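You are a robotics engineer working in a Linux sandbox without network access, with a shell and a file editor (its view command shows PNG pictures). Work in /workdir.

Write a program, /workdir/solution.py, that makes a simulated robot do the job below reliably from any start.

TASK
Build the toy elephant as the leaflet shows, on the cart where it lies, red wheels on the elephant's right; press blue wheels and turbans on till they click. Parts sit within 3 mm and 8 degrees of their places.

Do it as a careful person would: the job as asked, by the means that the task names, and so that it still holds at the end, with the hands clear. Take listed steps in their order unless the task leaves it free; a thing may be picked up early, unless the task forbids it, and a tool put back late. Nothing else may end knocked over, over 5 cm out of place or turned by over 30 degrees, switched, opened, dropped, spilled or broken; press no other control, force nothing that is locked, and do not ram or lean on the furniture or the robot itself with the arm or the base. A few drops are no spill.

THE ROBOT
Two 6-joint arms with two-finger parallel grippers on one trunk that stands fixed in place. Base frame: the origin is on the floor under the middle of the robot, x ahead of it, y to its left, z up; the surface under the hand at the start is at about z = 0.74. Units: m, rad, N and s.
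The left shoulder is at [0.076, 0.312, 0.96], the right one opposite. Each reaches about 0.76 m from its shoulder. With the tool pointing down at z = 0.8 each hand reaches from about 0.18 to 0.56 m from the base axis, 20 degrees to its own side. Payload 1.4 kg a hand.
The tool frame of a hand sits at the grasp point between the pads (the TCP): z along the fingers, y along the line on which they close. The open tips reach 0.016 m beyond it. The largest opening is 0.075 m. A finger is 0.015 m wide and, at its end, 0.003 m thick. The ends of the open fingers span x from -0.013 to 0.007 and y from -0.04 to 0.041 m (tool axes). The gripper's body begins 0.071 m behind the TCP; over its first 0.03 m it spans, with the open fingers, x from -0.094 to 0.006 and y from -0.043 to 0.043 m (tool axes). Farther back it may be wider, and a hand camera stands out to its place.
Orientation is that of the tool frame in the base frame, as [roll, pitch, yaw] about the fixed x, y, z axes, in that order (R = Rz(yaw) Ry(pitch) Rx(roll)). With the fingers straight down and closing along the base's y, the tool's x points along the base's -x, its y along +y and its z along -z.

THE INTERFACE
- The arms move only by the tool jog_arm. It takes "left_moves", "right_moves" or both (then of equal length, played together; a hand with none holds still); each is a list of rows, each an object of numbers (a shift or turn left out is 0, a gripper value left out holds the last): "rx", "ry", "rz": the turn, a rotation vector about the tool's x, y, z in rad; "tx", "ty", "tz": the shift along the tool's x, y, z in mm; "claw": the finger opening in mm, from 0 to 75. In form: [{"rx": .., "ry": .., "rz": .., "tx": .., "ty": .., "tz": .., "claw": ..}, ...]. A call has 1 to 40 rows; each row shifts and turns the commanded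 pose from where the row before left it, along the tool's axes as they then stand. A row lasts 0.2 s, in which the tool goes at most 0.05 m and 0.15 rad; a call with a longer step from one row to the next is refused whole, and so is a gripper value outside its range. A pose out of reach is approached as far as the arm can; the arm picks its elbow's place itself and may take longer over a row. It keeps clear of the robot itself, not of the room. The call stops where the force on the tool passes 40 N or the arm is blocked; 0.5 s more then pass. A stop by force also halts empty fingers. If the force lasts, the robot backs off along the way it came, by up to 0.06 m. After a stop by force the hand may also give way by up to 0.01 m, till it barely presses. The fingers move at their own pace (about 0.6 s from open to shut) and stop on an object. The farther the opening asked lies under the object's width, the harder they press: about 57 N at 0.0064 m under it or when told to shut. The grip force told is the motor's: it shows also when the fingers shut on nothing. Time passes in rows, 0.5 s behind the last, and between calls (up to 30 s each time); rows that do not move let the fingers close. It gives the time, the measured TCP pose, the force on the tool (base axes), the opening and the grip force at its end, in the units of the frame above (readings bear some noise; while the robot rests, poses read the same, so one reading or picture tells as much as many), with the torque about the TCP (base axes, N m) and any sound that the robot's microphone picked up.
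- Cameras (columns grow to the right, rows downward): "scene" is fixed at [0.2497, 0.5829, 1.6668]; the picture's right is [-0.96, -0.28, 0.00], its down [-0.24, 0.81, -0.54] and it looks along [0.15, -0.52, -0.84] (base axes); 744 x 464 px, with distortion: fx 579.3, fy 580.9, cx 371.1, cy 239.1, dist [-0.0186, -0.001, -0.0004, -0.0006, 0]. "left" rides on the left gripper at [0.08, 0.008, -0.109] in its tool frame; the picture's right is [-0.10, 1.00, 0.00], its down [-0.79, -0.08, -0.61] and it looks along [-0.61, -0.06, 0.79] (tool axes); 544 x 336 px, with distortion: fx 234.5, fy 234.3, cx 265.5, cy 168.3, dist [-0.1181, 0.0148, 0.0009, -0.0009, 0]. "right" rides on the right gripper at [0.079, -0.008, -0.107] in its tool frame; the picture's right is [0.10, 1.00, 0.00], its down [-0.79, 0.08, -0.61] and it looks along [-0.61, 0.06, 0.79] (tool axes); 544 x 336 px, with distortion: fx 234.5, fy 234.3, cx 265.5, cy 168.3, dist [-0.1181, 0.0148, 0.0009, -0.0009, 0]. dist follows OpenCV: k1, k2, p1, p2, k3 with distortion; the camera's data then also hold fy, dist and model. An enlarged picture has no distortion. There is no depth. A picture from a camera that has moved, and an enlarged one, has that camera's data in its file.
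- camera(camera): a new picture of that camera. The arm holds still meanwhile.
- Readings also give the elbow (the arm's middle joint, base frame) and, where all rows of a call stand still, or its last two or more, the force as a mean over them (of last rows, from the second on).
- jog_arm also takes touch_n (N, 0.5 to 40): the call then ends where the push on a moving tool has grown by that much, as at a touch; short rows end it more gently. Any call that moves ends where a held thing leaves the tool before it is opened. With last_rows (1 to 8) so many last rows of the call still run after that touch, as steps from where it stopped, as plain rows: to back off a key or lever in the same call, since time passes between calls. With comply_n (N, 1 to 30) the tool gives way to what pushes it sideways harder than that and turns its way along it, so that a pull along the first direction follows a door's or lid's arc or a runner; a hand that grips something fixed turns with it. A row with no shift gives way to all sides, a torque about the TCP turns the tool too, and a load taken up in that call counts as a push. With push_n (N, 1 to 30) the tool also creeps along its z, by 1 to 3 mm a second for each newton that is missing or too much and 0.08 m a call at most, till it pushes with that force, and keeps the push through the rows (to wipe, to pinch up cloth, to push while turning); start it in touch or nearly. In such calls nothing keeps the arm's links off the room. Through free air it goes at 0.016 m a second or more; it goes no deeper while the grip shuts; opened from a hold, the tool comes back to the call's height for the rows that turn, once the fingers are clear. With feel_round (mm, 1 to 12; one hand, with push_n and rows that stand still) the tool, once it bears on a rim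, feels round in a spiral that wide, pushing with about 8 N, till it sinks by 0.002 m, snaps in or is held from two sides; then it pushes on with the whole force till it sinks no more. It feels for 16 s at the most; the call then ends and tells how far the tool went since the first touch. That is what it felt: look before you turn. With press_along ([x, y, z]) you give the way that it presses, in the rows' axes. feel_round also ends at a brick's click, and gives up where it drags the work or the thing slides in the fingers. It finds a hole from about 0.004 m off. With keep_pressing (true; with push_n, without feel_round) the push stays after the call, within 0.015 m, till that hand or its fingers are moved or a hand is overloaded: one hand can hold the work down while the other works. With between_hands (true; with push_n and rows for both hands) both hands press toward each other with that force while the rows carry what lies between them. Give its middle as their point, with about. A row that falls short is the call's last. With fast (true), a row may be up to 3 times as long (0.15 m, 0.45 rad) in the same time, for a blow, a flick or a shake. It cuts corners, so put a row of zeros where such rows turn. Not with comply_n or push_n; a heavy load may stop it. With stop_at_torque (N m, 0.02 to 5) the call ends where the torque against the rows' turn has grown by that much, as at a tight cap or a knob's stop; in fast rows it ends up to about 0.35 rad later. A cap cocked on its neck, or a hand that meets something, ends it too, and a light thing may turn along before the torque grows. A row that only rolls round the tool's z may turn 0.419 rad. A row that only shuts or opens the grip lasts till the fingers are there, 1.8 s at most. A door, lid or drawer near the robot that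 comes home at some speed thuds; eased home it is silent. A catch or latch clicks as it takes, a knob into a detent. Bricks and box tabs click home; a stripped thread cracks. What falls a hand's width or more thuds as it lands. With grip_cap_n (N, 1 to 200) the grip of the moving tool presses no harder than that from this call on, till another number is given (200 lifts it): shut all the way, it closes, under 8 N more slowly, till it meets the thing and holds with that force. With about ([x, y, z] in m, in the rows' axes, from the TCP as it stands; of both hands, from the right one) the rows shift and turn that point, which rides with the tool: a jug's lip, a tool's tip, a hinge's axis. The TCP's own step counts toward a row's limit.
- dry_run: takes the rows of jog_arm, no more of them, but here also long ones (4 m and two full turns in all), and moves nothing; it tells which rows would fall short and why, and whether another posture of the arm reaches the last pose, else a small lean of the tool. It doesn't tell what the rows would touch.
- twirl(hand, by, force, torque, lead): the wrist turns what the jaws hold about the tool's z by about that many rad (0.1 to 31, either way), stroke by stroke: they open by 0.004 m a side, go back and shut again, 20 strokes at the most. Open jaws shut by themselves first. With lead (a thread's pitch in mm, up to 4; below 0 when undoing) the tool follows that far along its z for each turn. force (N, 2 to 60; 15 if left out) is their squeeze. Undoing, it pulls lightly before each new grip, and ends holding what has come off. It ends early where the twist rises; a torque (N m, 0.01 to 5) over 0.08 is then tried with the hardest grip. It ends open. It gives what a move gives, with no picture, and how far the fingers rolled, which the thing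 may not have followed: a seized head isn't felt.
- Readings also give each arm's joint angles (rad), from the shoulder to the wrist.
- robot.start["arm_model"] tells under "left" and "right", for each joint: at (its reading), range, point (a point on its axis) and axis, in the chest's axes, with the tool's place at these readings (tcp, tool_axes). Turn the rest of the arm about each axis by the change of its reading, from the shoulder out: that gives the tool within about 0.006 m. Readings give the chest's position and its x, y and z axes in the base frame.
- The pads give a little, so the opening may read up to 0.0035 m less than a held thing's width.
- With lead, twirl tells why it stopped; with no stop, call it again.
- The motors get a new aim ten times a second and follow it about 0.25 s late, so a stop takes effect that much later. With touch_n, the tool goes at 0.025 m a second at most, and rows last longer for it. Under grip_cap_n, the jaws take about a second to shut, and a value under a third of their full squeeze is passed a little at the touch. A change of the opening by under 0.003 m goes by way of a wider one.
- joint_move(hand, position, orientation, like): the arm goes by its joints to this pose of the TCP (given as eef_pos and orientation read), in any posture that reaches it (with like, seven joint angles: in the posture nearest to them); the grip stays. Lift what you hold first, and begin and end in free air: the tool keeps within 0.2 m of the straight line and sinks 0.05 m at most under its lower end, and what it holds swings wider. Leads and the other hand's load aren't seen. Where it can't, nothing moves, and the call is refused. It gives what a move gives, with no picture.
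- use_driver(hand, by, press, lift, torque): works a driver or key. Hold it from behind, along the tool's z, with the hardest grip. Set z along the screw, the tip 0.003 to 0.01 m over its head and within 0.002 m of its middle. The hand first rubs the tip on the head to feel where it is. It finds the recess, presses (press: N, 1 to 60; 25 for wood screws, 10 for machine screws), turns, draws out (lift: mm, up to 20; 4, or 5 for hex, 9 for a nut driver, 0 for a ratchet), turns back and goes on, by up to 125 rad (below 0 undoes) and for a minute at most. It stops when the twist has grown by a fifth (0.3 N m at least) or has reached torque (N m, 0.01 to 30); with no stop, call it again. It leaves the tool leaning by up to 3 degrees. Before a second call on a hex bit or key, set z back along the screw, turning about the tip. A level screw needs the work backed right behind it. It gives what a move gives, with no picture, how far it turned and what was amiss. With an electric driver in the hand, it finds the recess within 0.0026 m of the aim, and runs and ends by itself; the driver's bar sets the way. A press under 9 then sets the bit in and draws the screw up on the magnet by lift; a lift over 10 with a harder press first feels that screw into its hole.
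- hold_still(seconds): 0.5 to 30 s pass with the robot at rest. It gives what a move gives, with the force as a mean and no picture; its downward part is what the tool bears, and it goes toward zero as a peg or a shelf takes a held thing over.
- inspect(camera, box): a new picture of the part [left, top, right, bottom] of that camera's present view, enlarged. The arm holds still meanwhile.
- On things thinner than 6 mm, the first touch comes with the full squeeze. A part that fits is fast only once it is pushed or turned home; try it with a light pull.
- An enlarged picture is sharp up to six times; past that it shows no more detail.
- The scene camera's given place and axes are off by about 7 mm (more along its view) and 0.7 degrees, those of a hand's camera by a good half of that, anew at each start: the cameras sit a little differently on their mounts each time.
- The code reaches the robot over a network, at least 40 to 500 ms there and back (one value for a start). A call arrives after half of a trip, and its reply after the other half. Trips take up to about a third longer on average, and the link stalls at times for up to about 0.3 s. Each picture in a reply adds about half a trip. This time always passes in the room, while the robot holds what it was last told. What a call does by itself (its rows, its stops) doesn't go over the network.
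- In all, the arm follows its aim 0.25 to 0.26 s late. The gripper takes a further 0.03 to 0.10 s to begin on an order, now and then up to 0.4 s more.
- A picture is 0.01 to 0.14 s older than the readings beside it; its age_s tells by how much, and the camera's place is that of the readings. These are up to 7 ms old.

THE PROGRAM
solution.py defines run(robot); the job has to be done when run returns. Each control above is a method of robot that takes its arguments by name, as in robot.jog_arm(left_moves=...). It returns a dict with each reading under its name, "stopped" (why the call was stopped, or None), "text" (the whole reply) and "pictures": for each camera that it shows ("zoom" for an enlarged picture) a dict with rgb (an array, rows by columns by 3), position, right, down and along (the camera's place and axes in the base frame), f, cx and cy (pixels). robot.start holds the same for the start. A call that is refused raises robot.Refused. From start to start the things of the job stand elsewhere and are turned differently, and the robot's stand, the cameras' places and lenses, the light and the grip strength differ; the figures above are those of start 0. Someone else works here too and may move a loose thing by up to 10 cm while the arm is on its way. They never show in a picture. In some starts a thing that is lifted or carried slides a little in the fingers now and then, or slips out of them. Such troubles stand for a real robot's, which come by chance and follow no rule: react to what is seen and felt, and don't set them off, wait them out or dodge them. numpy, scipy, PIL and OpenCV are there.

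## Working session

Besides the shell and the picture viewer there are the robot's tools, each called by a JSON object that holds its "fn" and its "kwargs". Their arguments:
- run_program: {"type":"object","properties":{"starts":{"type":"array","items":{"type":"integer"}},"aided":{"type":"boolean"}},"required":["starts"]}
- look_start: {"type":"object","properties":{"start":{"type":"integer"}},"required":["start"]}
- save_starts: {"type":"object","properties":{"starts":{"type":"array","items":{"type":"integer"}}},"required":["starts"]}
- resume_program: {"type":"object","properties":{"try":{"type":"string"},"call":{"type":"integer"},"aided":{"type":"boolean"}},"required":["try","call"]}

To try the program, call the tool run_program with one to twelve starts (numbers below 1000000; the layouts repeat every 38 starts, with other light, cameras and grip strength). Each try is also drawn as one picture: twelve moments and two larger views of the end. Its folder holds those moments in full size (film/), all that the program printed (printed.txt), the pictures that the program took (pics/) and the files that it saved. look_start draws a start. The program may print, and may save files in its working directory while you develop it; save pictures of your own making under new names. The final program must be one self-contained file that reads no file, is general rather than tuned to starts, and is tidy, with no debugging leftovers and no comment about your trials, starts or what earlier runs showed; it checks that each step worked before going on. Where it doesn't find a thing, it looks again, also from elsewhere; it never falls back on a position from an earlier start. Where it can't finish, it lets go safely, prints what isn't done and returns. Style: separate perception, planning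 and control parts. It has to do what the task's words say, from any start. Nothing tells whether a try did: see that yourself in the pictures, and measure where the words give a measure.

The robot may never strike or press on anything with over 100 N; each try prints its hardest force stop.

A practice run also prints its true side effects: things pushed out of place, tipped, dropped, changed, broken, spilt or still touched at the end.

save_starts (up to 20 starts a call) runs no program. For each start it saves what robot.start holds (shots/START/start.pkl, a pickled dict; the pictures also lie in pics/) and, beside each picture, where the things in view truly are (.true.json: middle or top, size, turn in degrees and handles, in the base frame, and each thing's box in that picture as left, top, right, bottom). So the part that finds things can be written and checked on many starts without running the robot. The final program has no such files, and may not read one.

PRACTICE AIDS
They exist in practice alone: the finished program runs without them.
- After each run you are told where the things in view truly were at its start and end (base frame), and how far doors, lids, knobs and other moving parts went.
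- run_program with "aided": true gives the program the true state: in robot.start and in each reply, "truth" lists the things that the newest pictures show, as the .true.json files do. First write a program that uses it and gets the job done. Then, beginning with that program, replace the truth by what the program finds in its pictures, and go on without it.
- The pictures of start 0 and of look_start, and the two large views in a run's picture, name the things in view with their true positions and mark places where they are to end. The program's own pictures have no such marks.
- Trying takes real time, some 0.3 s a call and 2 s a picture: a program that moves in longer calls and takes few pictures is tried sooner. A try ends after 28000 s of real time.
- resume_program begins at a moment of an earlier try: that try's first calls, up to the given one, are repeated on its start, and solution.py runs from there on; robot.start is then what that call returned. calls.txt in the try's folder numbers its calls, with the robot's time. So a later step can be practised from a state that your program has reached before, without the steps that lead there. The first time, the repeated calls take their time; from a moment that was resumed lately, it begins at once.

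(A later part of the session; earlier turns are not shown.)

View /workdir/tmp/v.png

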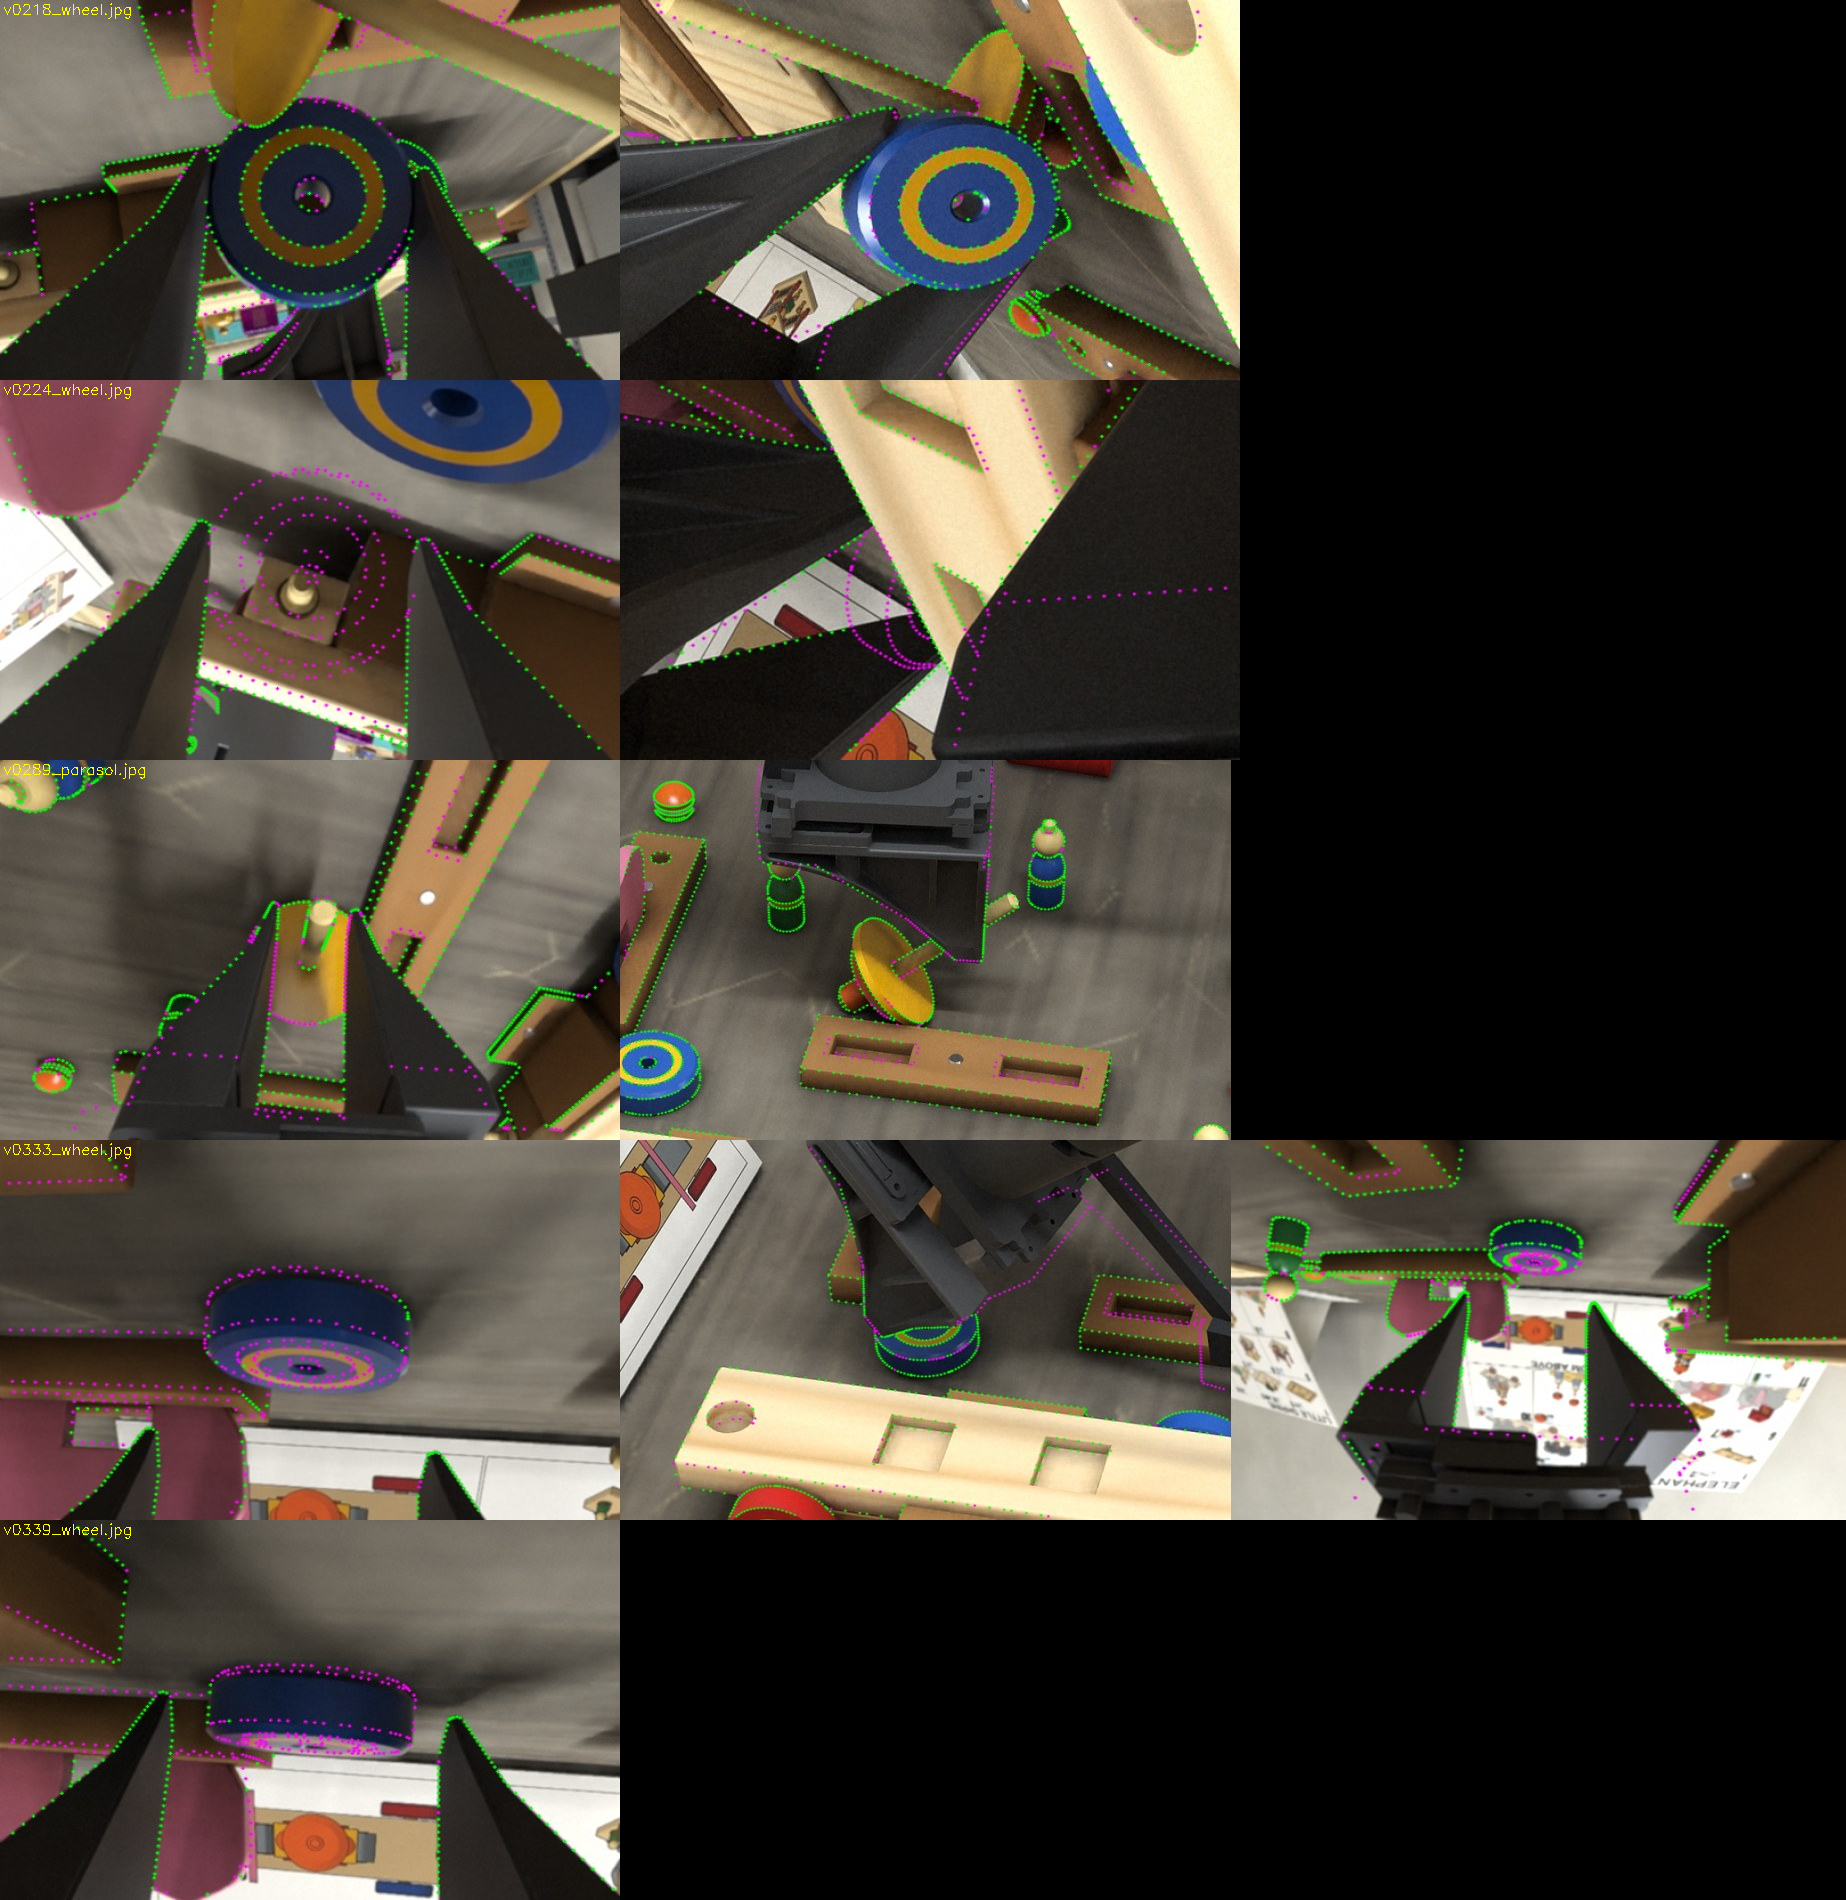

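```bash
cd /workdir && wc -l src/*
```

```text
   188 src/a_geometry.py
   219 src/b_solids.py
   247 src/c_shapes.py
   280 src/d_vision.py
   249 src/e_belief.py
   362 src/f_world.py
   572 src/g_plan.py
   156 src/h_control.py
   146 src/i_lookout.py
   310 src/j_fitter.py
   145 src/k_builder.py
  2874 total
```

```bash
cd /workdir && cat src/h_control.py
```

```text
# ======================================================================
# Control: the soft arms, moved by the belief
# ======================================================================

class Setback(Exception):
    """A step went wrong, and may be tried again."""


class Arm:
    """Turns joint targets into rows. Rows only shift the motors' aim, so that aim is tracked here.

    The aim leads the joints by their friction and by what they give under a load, and the tool by a learnt offset.
    """

    STIFFNESS = np.array([80, 80, 80, 10, 10, 10]) * 1e3
    FRICTION, LOAD_FRICTION = np.array([0.15, 0.11, 0.15, 0.22, 0.26, 0.24]) * DEG, 0.027 * DEG
    REVERSAL, MOST_OFFSET = 0.25 * DEG, np.repeat([25, 4 * DEG], 3)

    def __init__(self, hand, reply):
        self.hand, self.kinematics = hand, hand.kinematics
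        self.sense, self.give = np.zeros(6), np.zeros(6)
        self.read(reply)
        self.restart()

    def read(self, reply):
        self.q = self.latest = self.kinematics.inverse(tool_reading(reply, self.hand.name))
        self.urge = np.zeros(6)
        self.hand.read(self.q, self.sense, 1000 * reply[self.hand.name + "_gripper_width"])

    def restart(self):
        """Takes the aim from where the arm is."""
        self.aim, self.expected = self.kinematics.forward(self.q + self.give), self.q
        self.offset, self.lessons = np.zeros(6), 0

    def learn(self, gain, blocked=(0, 0, 0)):
        """Adds a share of the last move's miss to the offset, except along a direction that may be blocked."""
        self.lessons += 1
        miss = gap(self.kinematics.forward(self.expected), self.kinematics.forward(self.q))
        miss[:3] -= np.multiply(blocked, miss[:3] @ blocked)
        self.offset = np.clip(self.offset + max(gain, 0.8 / self.lessons) * miss, -self.MOST_OFFSET, self.MOST_OFFSET)

    def give_under(self, q, force):
        """How far the joints give when the tool bears the held part and pushes with this force."""
        wrench, part = np.r_[force, 0.0, 0.0, 0.0], self.hand.held
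        if part:
            lever = self.kinematics.forward(q)[:3, :3] @ apply(part.T, part.kind.centre)
            wrench += part.kind.weight * np.r_[Z, np.cross(lever, Z)]
        return wrench @ self.kinematics.jacobian(q) / self.STIFFNESS

    def rows(self, targets, force=(0, 0, 0)):
        """Rows through these joint targets, while the tool's push changes evenly to `force`.

        The robot rounds each row to 0.1 mm and 0.01 degrees.
        """
        targets = self.kinematics.limited(np.array(targets), 0.005)
        gives = np.linspace(self.give, self.give_under(targets[-1], force), len(targets) + 1)
        friction = self.FRICTION + self.LOAD_FRICTION * np.abs(self.kinematics.gravity(targets[-1]))
        rows = []
        for q, self.give in zip(targets, gives[1:]):
            self.sense, self.urge = np.clip([self.sense, self.urge] + (q - self.latest) / self.REVERSAL, -1, 1)
            self.expected = self.latest = q
            aim = self.kinematics.forward(self.kinematics.limited(q + friction * self.urge + self.give, 0.002))
            start, step = self.aim, gap(nudged(aim, self.offset), self.aim)
            count = int(max(norm(step[:3]) / 45, norm(step[3:]) / 0.14)) + 1
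            for share in np.arange(1, count + 1) / count:
                local = inv(self.aim) @ nudged(start, share * step)
                shift, spin = local[:3, 3].round(1), (rotvec(local[:3, :3]) / DEG).round(2) * DEG
                self.aim = self.aim @ pose(shift, rot(spin))
                rows.append(dict(zip(("tx", "ty", "tz", "rx", "ry", "rz"), map(float, (*shift, *spin)))))
        return rows


class Drive:
    """Moves the hands to true poses, and listens for clicks."""

    def __init__(self, robot, world):
        self.robot, self.reply, self.clicks = robot, robot.start, 0
        self.arms = {hand: Arm(hand, robot.start) for hand in world.hands.values()}

    def play(self, moves, **options):
        """Plays {hand: rows} together."""
        length = max(map(len, moves.values()))
        for first in range(0, length, 40):
            rows = {hand.name + "_moves": (rows + [{}] * (length - len(rows)))[first:first + 40]
                    for hand, rows in moves.items()}
            try:
                reply = self.reply = self.robot.jog_arm(**rows, **options)
            except self.robot.Refused as refusal:
                reply = dict(self.reply, heard=None, stopped=f"a move was refused ({refusal})")
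            self.clicks += any(sound in str(reply.get("heard")) for sound in ("click", "snap"))
            for arm in self.arms.values():
                arm.read(reply)
            if reply["stopped"] or "out of reach" in reply["text"]:
                self.recover(moves, reply["stopped"])
                raise Setback(reply["stopped"] or "the arm fell short")

    def recover(self, moving, stopped):
        """Finds the aims again after rows were cut short. A stop ends the push of both arms."""
        for hand, arm in self.arms.items():
            if stopped:
                emptied = hand in moving and "left the tool" in stopped
                arm.give = np.zeros(6) if emptied else arm.give_under(arm.q, 0 * Z)
            if stopped or hand in moving:
                arm.restart()

    def move(self, hand, targets, force=(0, 0, 0)):
        self.play({hand: self.arms[hand].rows(targets, force)})

    def run(self, hand, path):
        """Runs along joint angles through free air, slowly at both ends."""
        arm = self.arms[hand]
        corners = np.array([arm.expected, *path])
        marks = np.cumsum([0] + [arm.kinematics.sweep(a, b) + 1e-6 for a, b in pairwise(corners)])
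        stops = [0]
        while stops[-1] < marks[-1]:
            stops.append(stops[-1] + min(6 + 0.5 * stops[-1], 4 + 0.3 * (marks[-1] - stops[-1]), 30 if hand.held else 45))
        self.move(hand, np.column_stack([np.interp(stops[1:], marks, angles) for angles in corners.T]))
        arm.learn(0.15)

    def slide(self, hand, start, end, pace=5):
        """Moves along a straight line, by `pace` in each row."""
        step = gap(end, start)
        shares = evenly(0, 1, pace / (norm(step[:3]) + 60 * norm(step[3:]) + 1e-6))[1:]
        self.move(hand, [hand.exact_joints(nudged(start, share * step)) for share in shares])

    def settle(self, hand, T, tolerance, point=(0, 0, 7), loose=(0, 0, 0)):
        """Goes to a pose in free air till a point of the tool is within tolerance, or thrice that along `loose`.

        Every move scatters a little, so the tolerance grows from one try to the next.
        """
        arm = self.arms[hand]
        offset = arm.offset
        for attempt in range(10):
            miss = apply(T, point) - apply(hand.pose, point)
            if norm(miss) > (4 + 14 * 0.7 ** attempt if attempt else 80):
                arm.offset = offset
                raise Setback("the hand doesn't get to its pose")
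            close = norm(miss - np.multiply(loose, miss @ loose) * 2 / 3) < (1 + 0.2 * attempt) * tolerance
            if close and norm(gap(T, hand.pose)[3:]) < DEG:
                return
            self.slide(hand, hand.pose, T)
            arm.learn(0.3)

    def push(self, pushes, rows=3):
        """Holds each hand at a pose while it pushes with a force: {hand: (pose, force)}."""
        self.play({hand: self.arms[hand].rows([hand.exact_joints(T)] * rows, force) for hand, (T, force) in pushes.items()})

    def relax(self, *hands):
        """Lets the hands rest where they are, pushing on nothing."""
        rows = 2 + int(max(np.abs(self.arms[hand].give).max() for hand in hands) / 0.03)
        self.push({hand: (hand.pose, (0, 0, 0)) for hand in hands}, rows)

    def grip(self, hand, opening, force=200):
        self.play({hand: [{"claw": float(np.clip(opening, 0, 75))}, {}]}, grip_cap_n=force)
```

```bash
cd /workdir && cat src/i_lookout.py && cat src/j_fitter.py
```

```text
# ======================================================================
# Control: getting about, and looking
# ======================================================================

class Mover:
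    """Takes a hand along planned paths, and the other one out of its way."""

    def __init__(self, world, planner, drive):
        self.world, self.planner, self.drive = world, planner, drive

    def go(self, hand, T, opening=None):
        """Goes to a pose and an opening; was there a way?"""
        drive, opening = self.drive, hand.opening if opening is None else opening
        route = self.planner.route(hand, T, opening)
        if route is None:
            return False
        if route.leaving.any():
            drive.slide(hand, hand.pose, shifted(hand.pose, route.leaving))
        self.open(hand, route.opening)
        drive.run(hand, route.path)
        self.open(hand, opening)
        if route.arriving.any():
            drive.settle(hand, shifted(T, -route.arriving), 2)
            drive.slide(hand, shifted(T, -route.arriving), T)
        return True

    def open(self, hand, opening):
        if abs(opening - hand.opening) > 1:
            self.drive.grip(hand, opening)

    def park(self, hand):
        rest = self.planner.rest_pose(hand)
        return not hand.engaged and (norm(gap(rest, hand.pose)[:3]) < 20 or self.go(hand, rest))

    def make_room(self, hand, tools):
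        if self.planner.nears_other(hand, tools, 75, 50):
            self.park(self.world.other(hand))

    def travel(self, hand, T, opening=None):
        if not self.go(hand, T, opening) and not (self.park(self.world.other(hand)) and self.go(hand, T, opening)):
            raise Setback("no clear path")


class Lookout:
    """Chooses and takes the pictures."""

    def __init__(self, world, planner, mover):
        self.world, self.planner, self.mover = world, planner, mover

    def close_ups(self, part, point=None, radius=None):
        """Enlarged pictures of a part from the cameras that see it, the best view first."""
        world = self.world
        point, radius = part.centre if point is None else point, radius or part.kind.radius + 18
        cameras = [world.scene, *(hand.camera for hand in world.hands.values())]
        shares = {camera: world.in_sight(camera, part) for camera in cameras}
        cameras.sort(key=lambda camera: -shares[camera] / np.sqrt(norm(camera.pose[:3, 3] - point)))
        return [picture for camera in cameras if shares[camera] > 0.2 and (picture := camera.zoom(point, radius))]

    def view(self, hand, point, elevation, distance, **wishes):
        """Takes a hand to where its camera sees a point; did it get there?"""
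        T = self.planner.viewpoint(hand, point, elevation, distance, **wishes)
        return T is not None and self.mover.go(hand, T)

    def survey(self):
        """Finds the cart, the errors of the cameras and arms, and the parts."""
        world = self.world
        found = world.find_bench(world.scene.first)
        for hand in world.hands.values():
            self.mover.drive.run(hand, [hand.joints(self.planner.rest_pose(hand))])
        if not found and not world.find_bench(world.scene.shoot()):
            raise Setback("the cart isn't to be seen")
        world.observe([world.scene.shoot(), world.scene.zoom(world.cart.centre, 110)])
        picture = world.scene.shoot()
        self.spot(picture, usual=True)
        placed = world.align([world.leaflet], picture)
        for hand in world.hands.values():
            for aside, distance in ((60, 400), (180, 330)):
                if self.view(hand, world.cart.centre + SIDE[hand.name] * aside * Y, 65, distance, bulk=WIDE):
                    picture = hand.camera.shoot()
                    world.observe([picture])
                    self.spot(picture, usual=True)
                    placed = placed or world.align([world.leaflet], picture)
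            world.align(hand.fingers, hand.camera.zoom(hand.pose[:3, 3], 25 + hand.opening / 3))
            self.mover.park(hand)
        self.search()

    def spot(self, picture, usual):
        """Looks in one picture for all the missing parts; are they all found now?"""
        absent = set()
        for part in self.world.parts:
            if not part.known and part.kind not in absent:
                if not self.world.find(part, picture, part.kind.rests[:1 if usual else None]):
                    absent.add(part.kind)
        return not absent

    def views(self, part, point=None, radius=None):
        """Yields pictures of a part: from where the cameras are, and then from one place after another."""
        world = self.world
        yield self.close_ups(part, point, radius)
        hands = [hand for hand in world.hands.values() if not (hand.held or hand.engaged)]
        for skip, hand in product(range(2), sorted(hands, key=lambda hand: norm(hand.kinematics.base - part.centre))):
            if world.other(hand) in hands:
                self.mover.park(world.other(hand))
            if self.view(hand, part.centre, 45, 200 + part.kind.radius, skip=skip, bulk=part.kind.radius):
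                yield self.close_ups(part, point, radius) + [hand.camera.shoot()]

    def recall(self, part):
        """Looks for a missing part in its rack."""
        for T in self.world.free_racks(part.kind):
            part.put(T, ON_TABLE, self.world.bench)
            part.known = True
            part.known = any(self.world.follow(part, pictures, (SLIGHTLY, DISPLACED)) for pictures in islice(self.views(part), 2))
            if part.known:
                return

    def search(self):
        """Looks for the missing parts from one place after another."""
        world = self.world
        if all(part.known for part in world.parts):
            return
        for hand in world.hands.values():
            self.mover.park(hand)
        for part in world.parts:
            if not part.known:
                self.recall(part)
        if self.spot(world.scene.shoot(), usual=False):
            return
        for hand in world.hands.values():
            for x, y in product((-110, 130), (60, 260)):
                if self.view(hand, apply(world.bench.pose, (x, SIDE[hand.name] * y, 20)), 70, 330, bulk=WIDE):
                    picture = hand.camera.shoot()
                    world.observe([picture])
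                    if self.spot(picture, usual=False):
                        return
            self.mover.park(hand)

    def refresh(self):
        """Makes sure that the loose parts still lie where they did, and finds those that don't."""
        world = self.world
        fit = world.fit([world.scene.shoot()])
        for part in filter(world.lies_loose, world.things()):
            if fit.best_support(part) < SEEN and world.in_sight(world.scene, part) > 0.7:
                part.known = world.follow(part, self.close_ups(part), (ON_TABLE, 25 * ON_TABLE))
        self.search()


# ======================================================================
# Control: taking, fitting and pressing one part
# ======================================================================

IN_GRIP = variances((0.6, 0.25, 0.6), (0.8, 1.5, 0.8))
SLIPPED = variances((4, 0.3, 4), (1, 10, 1))
SQUEEZE = 7


class Fitter:
    """Handles one part at a time; `taken` is the stance of the last grip, and `gripped` how the part then sat."""

    def __init__(self, world, planner, drive, mover, lookout):
        self.world, self.planner, self.drive, self.mover, self.lookout = world, planner, drive, mover, lookout
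        self.taken = self.gripped = None

    def take(self, part, stance):
        """Grips a part and lifts it."""
        world, drive, hand, planned = self.world, self.drive, stance.hand, part.pose

        def tool():
            return part.kind.nearest(part.pose, planned) @ inv(planned) @ stance.tool

        self.mover.make_room(hand, [stance.tool, shifted(stance.tool, stance.lead_out)])
        self.mover.travel(hand, shifted(stance.tool, stance.lead_out), stance.opening)
        hand.engaged = stance
        for shares in ((1, 0.55), ()):
            if pictures := self.lookout.close_ups(part):
                pictures += [hand.camera.shoot()] if shares else []
                part.known = world.follow(part, pictures, (0.2 * ON_TABLE, 25 * ON_TABLE))
            if not part.known or apart(tool(), stance.tool) > 3.5:
                raise Setback(f"the {part.kind.name} isn't where it was")
            for share in shares:
                drive.settle(hand, shifted(tool(), share * stance.lead_out), 1.2, loose=unit(stance.lead_out))
            drive.settle(hand, tool(), 0.9)
        drive.grip(hand, stance.grip.width - SQUEEZE, 4 if stance.askew else 200)
        self.taken = stance
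        if not self.holds(hand, 8 if stance.askew else 2):
            raise Setback(f"the fingers don't close on the {part.kind.name} as they should")
        part.hand_to(hand, IN_GRIP)
        part.T = inv(stance.grip.T) if stance.askew else self.centred(part, stance.grip)
        hand.held, self.gripped = part, part.T
        self.lift(stance)
        if stance.askew:
            drive.grip(hand, stance.grip.width - SQUEEZE)
        self.check_held(hand)
        hand.engaged, self.gripped = None, part.T

    def lift(self, stance):
        """Lifts the gripped part, pulling a little harder while it is wedged in its rack."""
        hand, start, lead = stance.hand, stance.hand.pose, stance.lead_in
        for share, further in pairwise((0, 1, 1.7, 2.5)):
            self.drive.slide(hand, shifted(start, share * lead), shifted(start, further * lead), 3)
            if gap(hand.pose, start)[:3] @ unit(lead) > norm(lead) - 7:
                return
        part = hand.held
        self.let_go(stance)
        part.known = False
        raise Setback(f"the {part.kind.name} is stuck")

    @staticmethod
    def centred(part, grip):
        """A part's pose in the hand once the fingers have pushed it to their middle."""
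        due = part.kind.nearest(inv(grip.T), part.T)
        return shifted(part.T, (apply(due, part.kind.centre) - apply(part.T, part.kind.centre)) * Y)

    def holds(self, hand, excess=2):
        return -4.5 < hand.opening - self.taken.grip.width < excess

    def check_held(self, hand, point=None, radius=None):
        part = hand.held
        if not self.holds(hand):
            raise Setback(f"the {part.kind.name} has slipped")
        if not self.find_held(part, (0.1 * IN_GRIP, SLIPPED), point, radius):
            raise Setback(f"the {part.kind.name} isn't seen in the hand")

    def find_held(self, part, strays, point=None, radius=None):
        """Refits the held part. A faint likeness will do if no picture shows it sitting otherwise."""
        for pictures in self.lookout.views(part, point, radius):
            if self.world.follow(part, pictures, strays, [self.gripped]):
                return True
        return self.world.follow(part, self.lookout.close_ups(part, point, radius), strays[:1], least=FAINT)

    def bring(self, transfer):
        """Carries the held part to its place's lead-in; the stance there, for the grip as it really is."""
        hand, part = transfer.take.hand, transfer.part
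        for _ in range(3):
            stance = self.planner.amend(transfer)
            if stance is None:
                break
            hand.engaged = None
            self.mover.make_room(hand, stance.tools())
            self.mover.travel(hand, shifted(stance.tool, stance.lead_in))
            hand.engaged = stance
            self.check_held(hand)
            if stance.grip.slip(part) < 4:
                return stance
        raise Setback(f"the {part.kind.name} sits badly in the hand")

    def let_go(self, stance, site=None):
        hand = stance.hand
        part, hand.held = hand.held, None
        with suppress(Setback):
            self.drive.relax(hand)
        if site:
            self.world.count_fitted(part, site)
        else:
            part.hand_to(self.world.bench, ON_TABLE)
        self.drive.grip(hand, stance.opening)

    def withdraw(self, hand):
        """Draws a hand straight back from the work."""
        stance, hand.engaged = hand.engaged, None
        lead = stance.lead_in if hand.held else stance.lead_out
        left = np.clip(1 - gap(hand.pose, stance.tool)[:3] @ lead / (lead @ lead), 0, 1.2)
        self.drive.slide(hand, hand.pose, shifted(hand.pose, left * lead), 4)
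        self.drive.arms[hand].learn(0.3)

    def free_hands(self):
        """Draws both hands back from the work, and sets down what they still hold."""
        for hand in self.world.hands.values():
            if hand.held and not self.holds(hand, np.inf):
                self.world.lose(hand.held)
                hand.held = None
        with suppress(Setback):
            self.drive.relax(*self.world.hands.values())
        for hand in self.world.hands.values():
            if hand.engaged and not hand.held:
                self.mover.open(hand, max(hand.engaged.opening, hand.opening + 5))
        for hand in self.world.hands.values():
            if hand.engaged:
                self.withdraw(hand)
        for hand in self.world.hands.values():
            if hand.held:
                self.put_back(hand)

    def put_back(self, hand):
        """Sets the held part down somewhere free, or where it was taken if it isn't known how it sits."""
        part, stance = hand.held, self.taken
        seen = self.find_held(part, (IN_GRIP, SLIPPED, 6 * SLIPPED))
        transfer = self.planner.refuge(hand, stance.grip.width) if seen and self.holds(hand) else None
        if transfer:
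            self.set_down(self.bring(transfer), transfer.place)
            return
        self.mover.travel(hand, shifted(stance.tool, stance.lead_in))
        hand.engaged = stance
        for height in np.arange(20, -1, -5):
            self.drive.slide(hand, hand.pose, shifted(stance.tool, height * Z), 2)
            if gap(hand.pose, stance.tool)[2] > height + 3:
                break
        self.let_go(stance)
        part.known = False
        self.withdraw(hand)

    def abandon(self, hand):
        """Lowers the held part as far as there is room under it, and lets go."""
        start, drop = hand.pose, self.planner.room_below(hand) * Z
        with suppress(Setback):
            self.drive.slide(hand, start, shifted(start, -drop), 3)
        self.let_go(self.taken)
        self.drive.slide(hand, hand.pose, shifted(start, 20 * Z))

    def set_down(self, stance, place):
        """Sets the held part on the table, or in its rack."""
        world, drive, hand, part = self.world, self.drive, stance.hand, stance.hand.held
        T = part.kind.nearest(place.T, stance.tool @ part.T)
        tool = T @ inv(part.T)
        drive.settle(hand, shifted(tool, 14 * Z), 1.0, loose=Z)
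        drive.slide(hand, shifted(tool, 14 * Z), shifted(tool, -1.5 * Z), 2)
        self.let_go(stance)
        part.put(inv(world.bench.pose) @ T, ON_TABLE, world.bench)
        self.withdraw(hand)
        part.known = world.follow(part, self.lookout.close_ups(part), (ON_TABLE, 25 * ON_TABLE))

    def insert(self, stance, site, backing=None):
        """Fits the held part to its site and lets go of it."""
        hand, insertion = stance.hand, Insertion(self.world, self.drive, stance, site)
        downward, mouth = insertion.way[2] < -0.9, insertion.mouth()
        for attempt in range(5):
            if downward and attempt % 2 == 0:
                self.lookout.view(self.world.other(hand), mouth, 33, 220, skip=attempt // 2,
                                  across=unit(hand.camera.pose[:3, 3] - mouth), bulk=10 + 0.6 * site.kind.radius)
                self.check_held(hand)
            self.line_up(insertion)
            if insertion.feed(attempt) and (not site.clicks or insertion.press(backing, attempt)):
                break
            insertion.back_off()
        else:
            raise Setback(f"the {site.name} doesn't go home")
        if downward:
            insertion.straighten()
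        self.let_go(stance, site)
        self.withdraw(hand)

    def line_up(self, insertion):
        """Brings the part just in front of its site, by what the cameras show."""
        site, hand = insertion.site, insertion.hand
        insertion.settle(site.depth + 9, 1.5)
        for _ in range(4):
            insertion.settle(site.depth + 4, 0.8)
            before = insertion.miss()
            self.world.part_at(site.base).loosen(SLIGHTLY)
            self.check_held(hand, (insertion.mouth() + hand.held.centre) / 2, site.kind.radius + 25)
            if insertion.stance.grip.slip(hand.held) > 8:
                raise Setback(f"the {site.name} has shifted in the hand")
            if norm(insertion.miss() - before) < 1:
                break
            hand.linkage.loosen()
        insertion.settle(site.depth + 2.5, 0.5)

    def back(self, stance, axle):
        """Pushes an axle home with the shut fingertips, and leaves them on its wheel."""
        world, drive, hand, way = self.world, self.drive, stance.hand, -unit(stance.lead_in)
        self.mover.make_room(hand, stance.tools())
        self.mover.travel(hand, shifted(stance.tool, stance.lead_in), 0)
        hand.engaged = stance
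        world.follow(axle, self.lookout.close_ups(axle) + [hand.camera.shoot()], (SLIGHTLY, DISPLACED))
        home = world.goal(axle.site)
        tool = shifted(stance.tool, gap(home, stance.tool @ inv(stance.grip.T))[:3])
        start = shifted(tool, (gap(axle.pose, home)[:3] @ way - 5) * way)
        drive.settle(hand, start, 0.8, loose=way)
        drive.slide(hand, start, shifted(tool, 0.5 * way), 2)
        drive.arms[hand].learn(0.3, way)
        drive.push({hand: (tool, 1.5 * way)})
        axle.put(AXLE.nearest(axle.site.T, axle.T), variances(*axle.site.play), world.cart)


class Insertion:
    """The last stretch of a held part's way into its site. Distances count back from where it is home."""

    def __init__(self, world, drive, stance, site):
        self.world, self.drive, self.stance, self.site = world, drive, stance, site
        self.hand, self.part, self.arm = stance.hand, stance.hand.held, drive.arms[stance.hand]
        self.way, self.clicks = world.goal(site)[:3, :3] @ site.way, drive.clicks

    def mouth(self):
        return apply(self.world.goal(self.site), self.site.lead - self.site.depth * self.site.way)

    def tool(self, distance):
        goal = self.site.kind.nearest(self.world.goal(self.site), self.stance.tool @ self.part.T)
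        return goal @ pose(-distance * self.site.way) @ inv(self.part.T)

    def miss(self):
        return apply(self.part.pose, self.site.lead) - apply(self.world.goal(self.site), self.site.lead)

    def distance(self):
        return -self.miss() @ self.way

    def clicked(self):
        return self.site.clicks and self.drive.clicks > self.clicks

    def settle(self, distance, tolerance):
        self.drive.settle(self.hand, self.tool(distance), tolerance, apply(self.part.T, self.site.lead), self.way)

    def feed(self, attempt):
        """Feeds the part in, and stirs it where it sticks; has it got as far as it goes without force?"""
        site, aimed, stuck = self.site, self.site.depth + 2.5, np.inf
        enough = site.short + (3.5 if site.clicks or site.short else 1.5)
        while self.distance() > enough and not self.clicked():
            ahead = max(aimed - (5.5 if aimed > site.depth - 5 else 12), site.short - 0.5)
            self.drive.slide(self.hand, self.tool(aimed), self.tool(ahead), 2)
            aimed, reached = ahead, self.distance()
            if reached > max(enough, aimed + 2):
                self.stir(attempt)
                aimed = self.distance()
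                if aimed > max(enough, min(reached, stuck) - 1):
                    return self.clicked() or aimed < (site.depth - 4.5 if site.clicks else min(3, site.depth / 2))
                stuck = aimed
            elif aimed > site.short + 3:
                self.arm.learn(0.3, self.way)
        return True

    def stir(self, attempt):
        """Leans lightly on the part while leading it round a small spiral."""
        tool, axes = self.tool(self.distance() - 1), pointing(self.way)
        angles = np.arange(1, 25) * np.pi / 4
        radii = (2.5 + 0.7 * attempt) * np.sin(angles / 6)
        targets = [self.hand.exact_joints(shifted(tool, r * axes @ rz(a) @ X)) for a, r in zip(angles, radii)]
        force = (1.5 + 0.5 * attempt) * self.way
        self.drive.play({self.hand: self.arm.rows(targets[:1], force) + self.arm.rows(targets[1:], force)})

    def back_off(self):
        self.drive.slide(self.hand, self.tool(self.distance()), self.tool(self.site.depth + 9), 3)
        self.arm.learn(0.3)

    def lean(self, force, backing):
        pushes = {self.hand: (self.tool(self.distance()), force * self.way)}
        if backing:
            pushes[backing.hand] = (backing.tool, -(force + 1) * self.way)
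        self.drive.push(pushes)

    def press(self, backing, attempt):
        """Presses harder and harder, against the other hand if that backs the work; has it clicked?"""
        if backing:
            backing.tool = backing.hand.pose
        for force in np.arange(4, 11 + 1.5 * attempt, 3):
            self.lean(force, backing)
            if self.clicked():
                break
        self.drive.relax(self.hand, *([backing.hand] if backing else []))
        return self.clicked()

    def straighten(self):
        """Leads the part to the middle of its play, and with it the seat, which turns easily on its peg."""
        for seat in (part for part in self.world.parts if part.kind is SEAT and part.site):
            if self.site.kind in (RIDER, TURBAN):
                seat.put(pose(seat.T[:3, 3], SEAT.nearest(seat.site.T, seat.T)[:3, :3]), SLIGHTLY, seat.parent)
        self.settle(self.distance(), 0.6)
```

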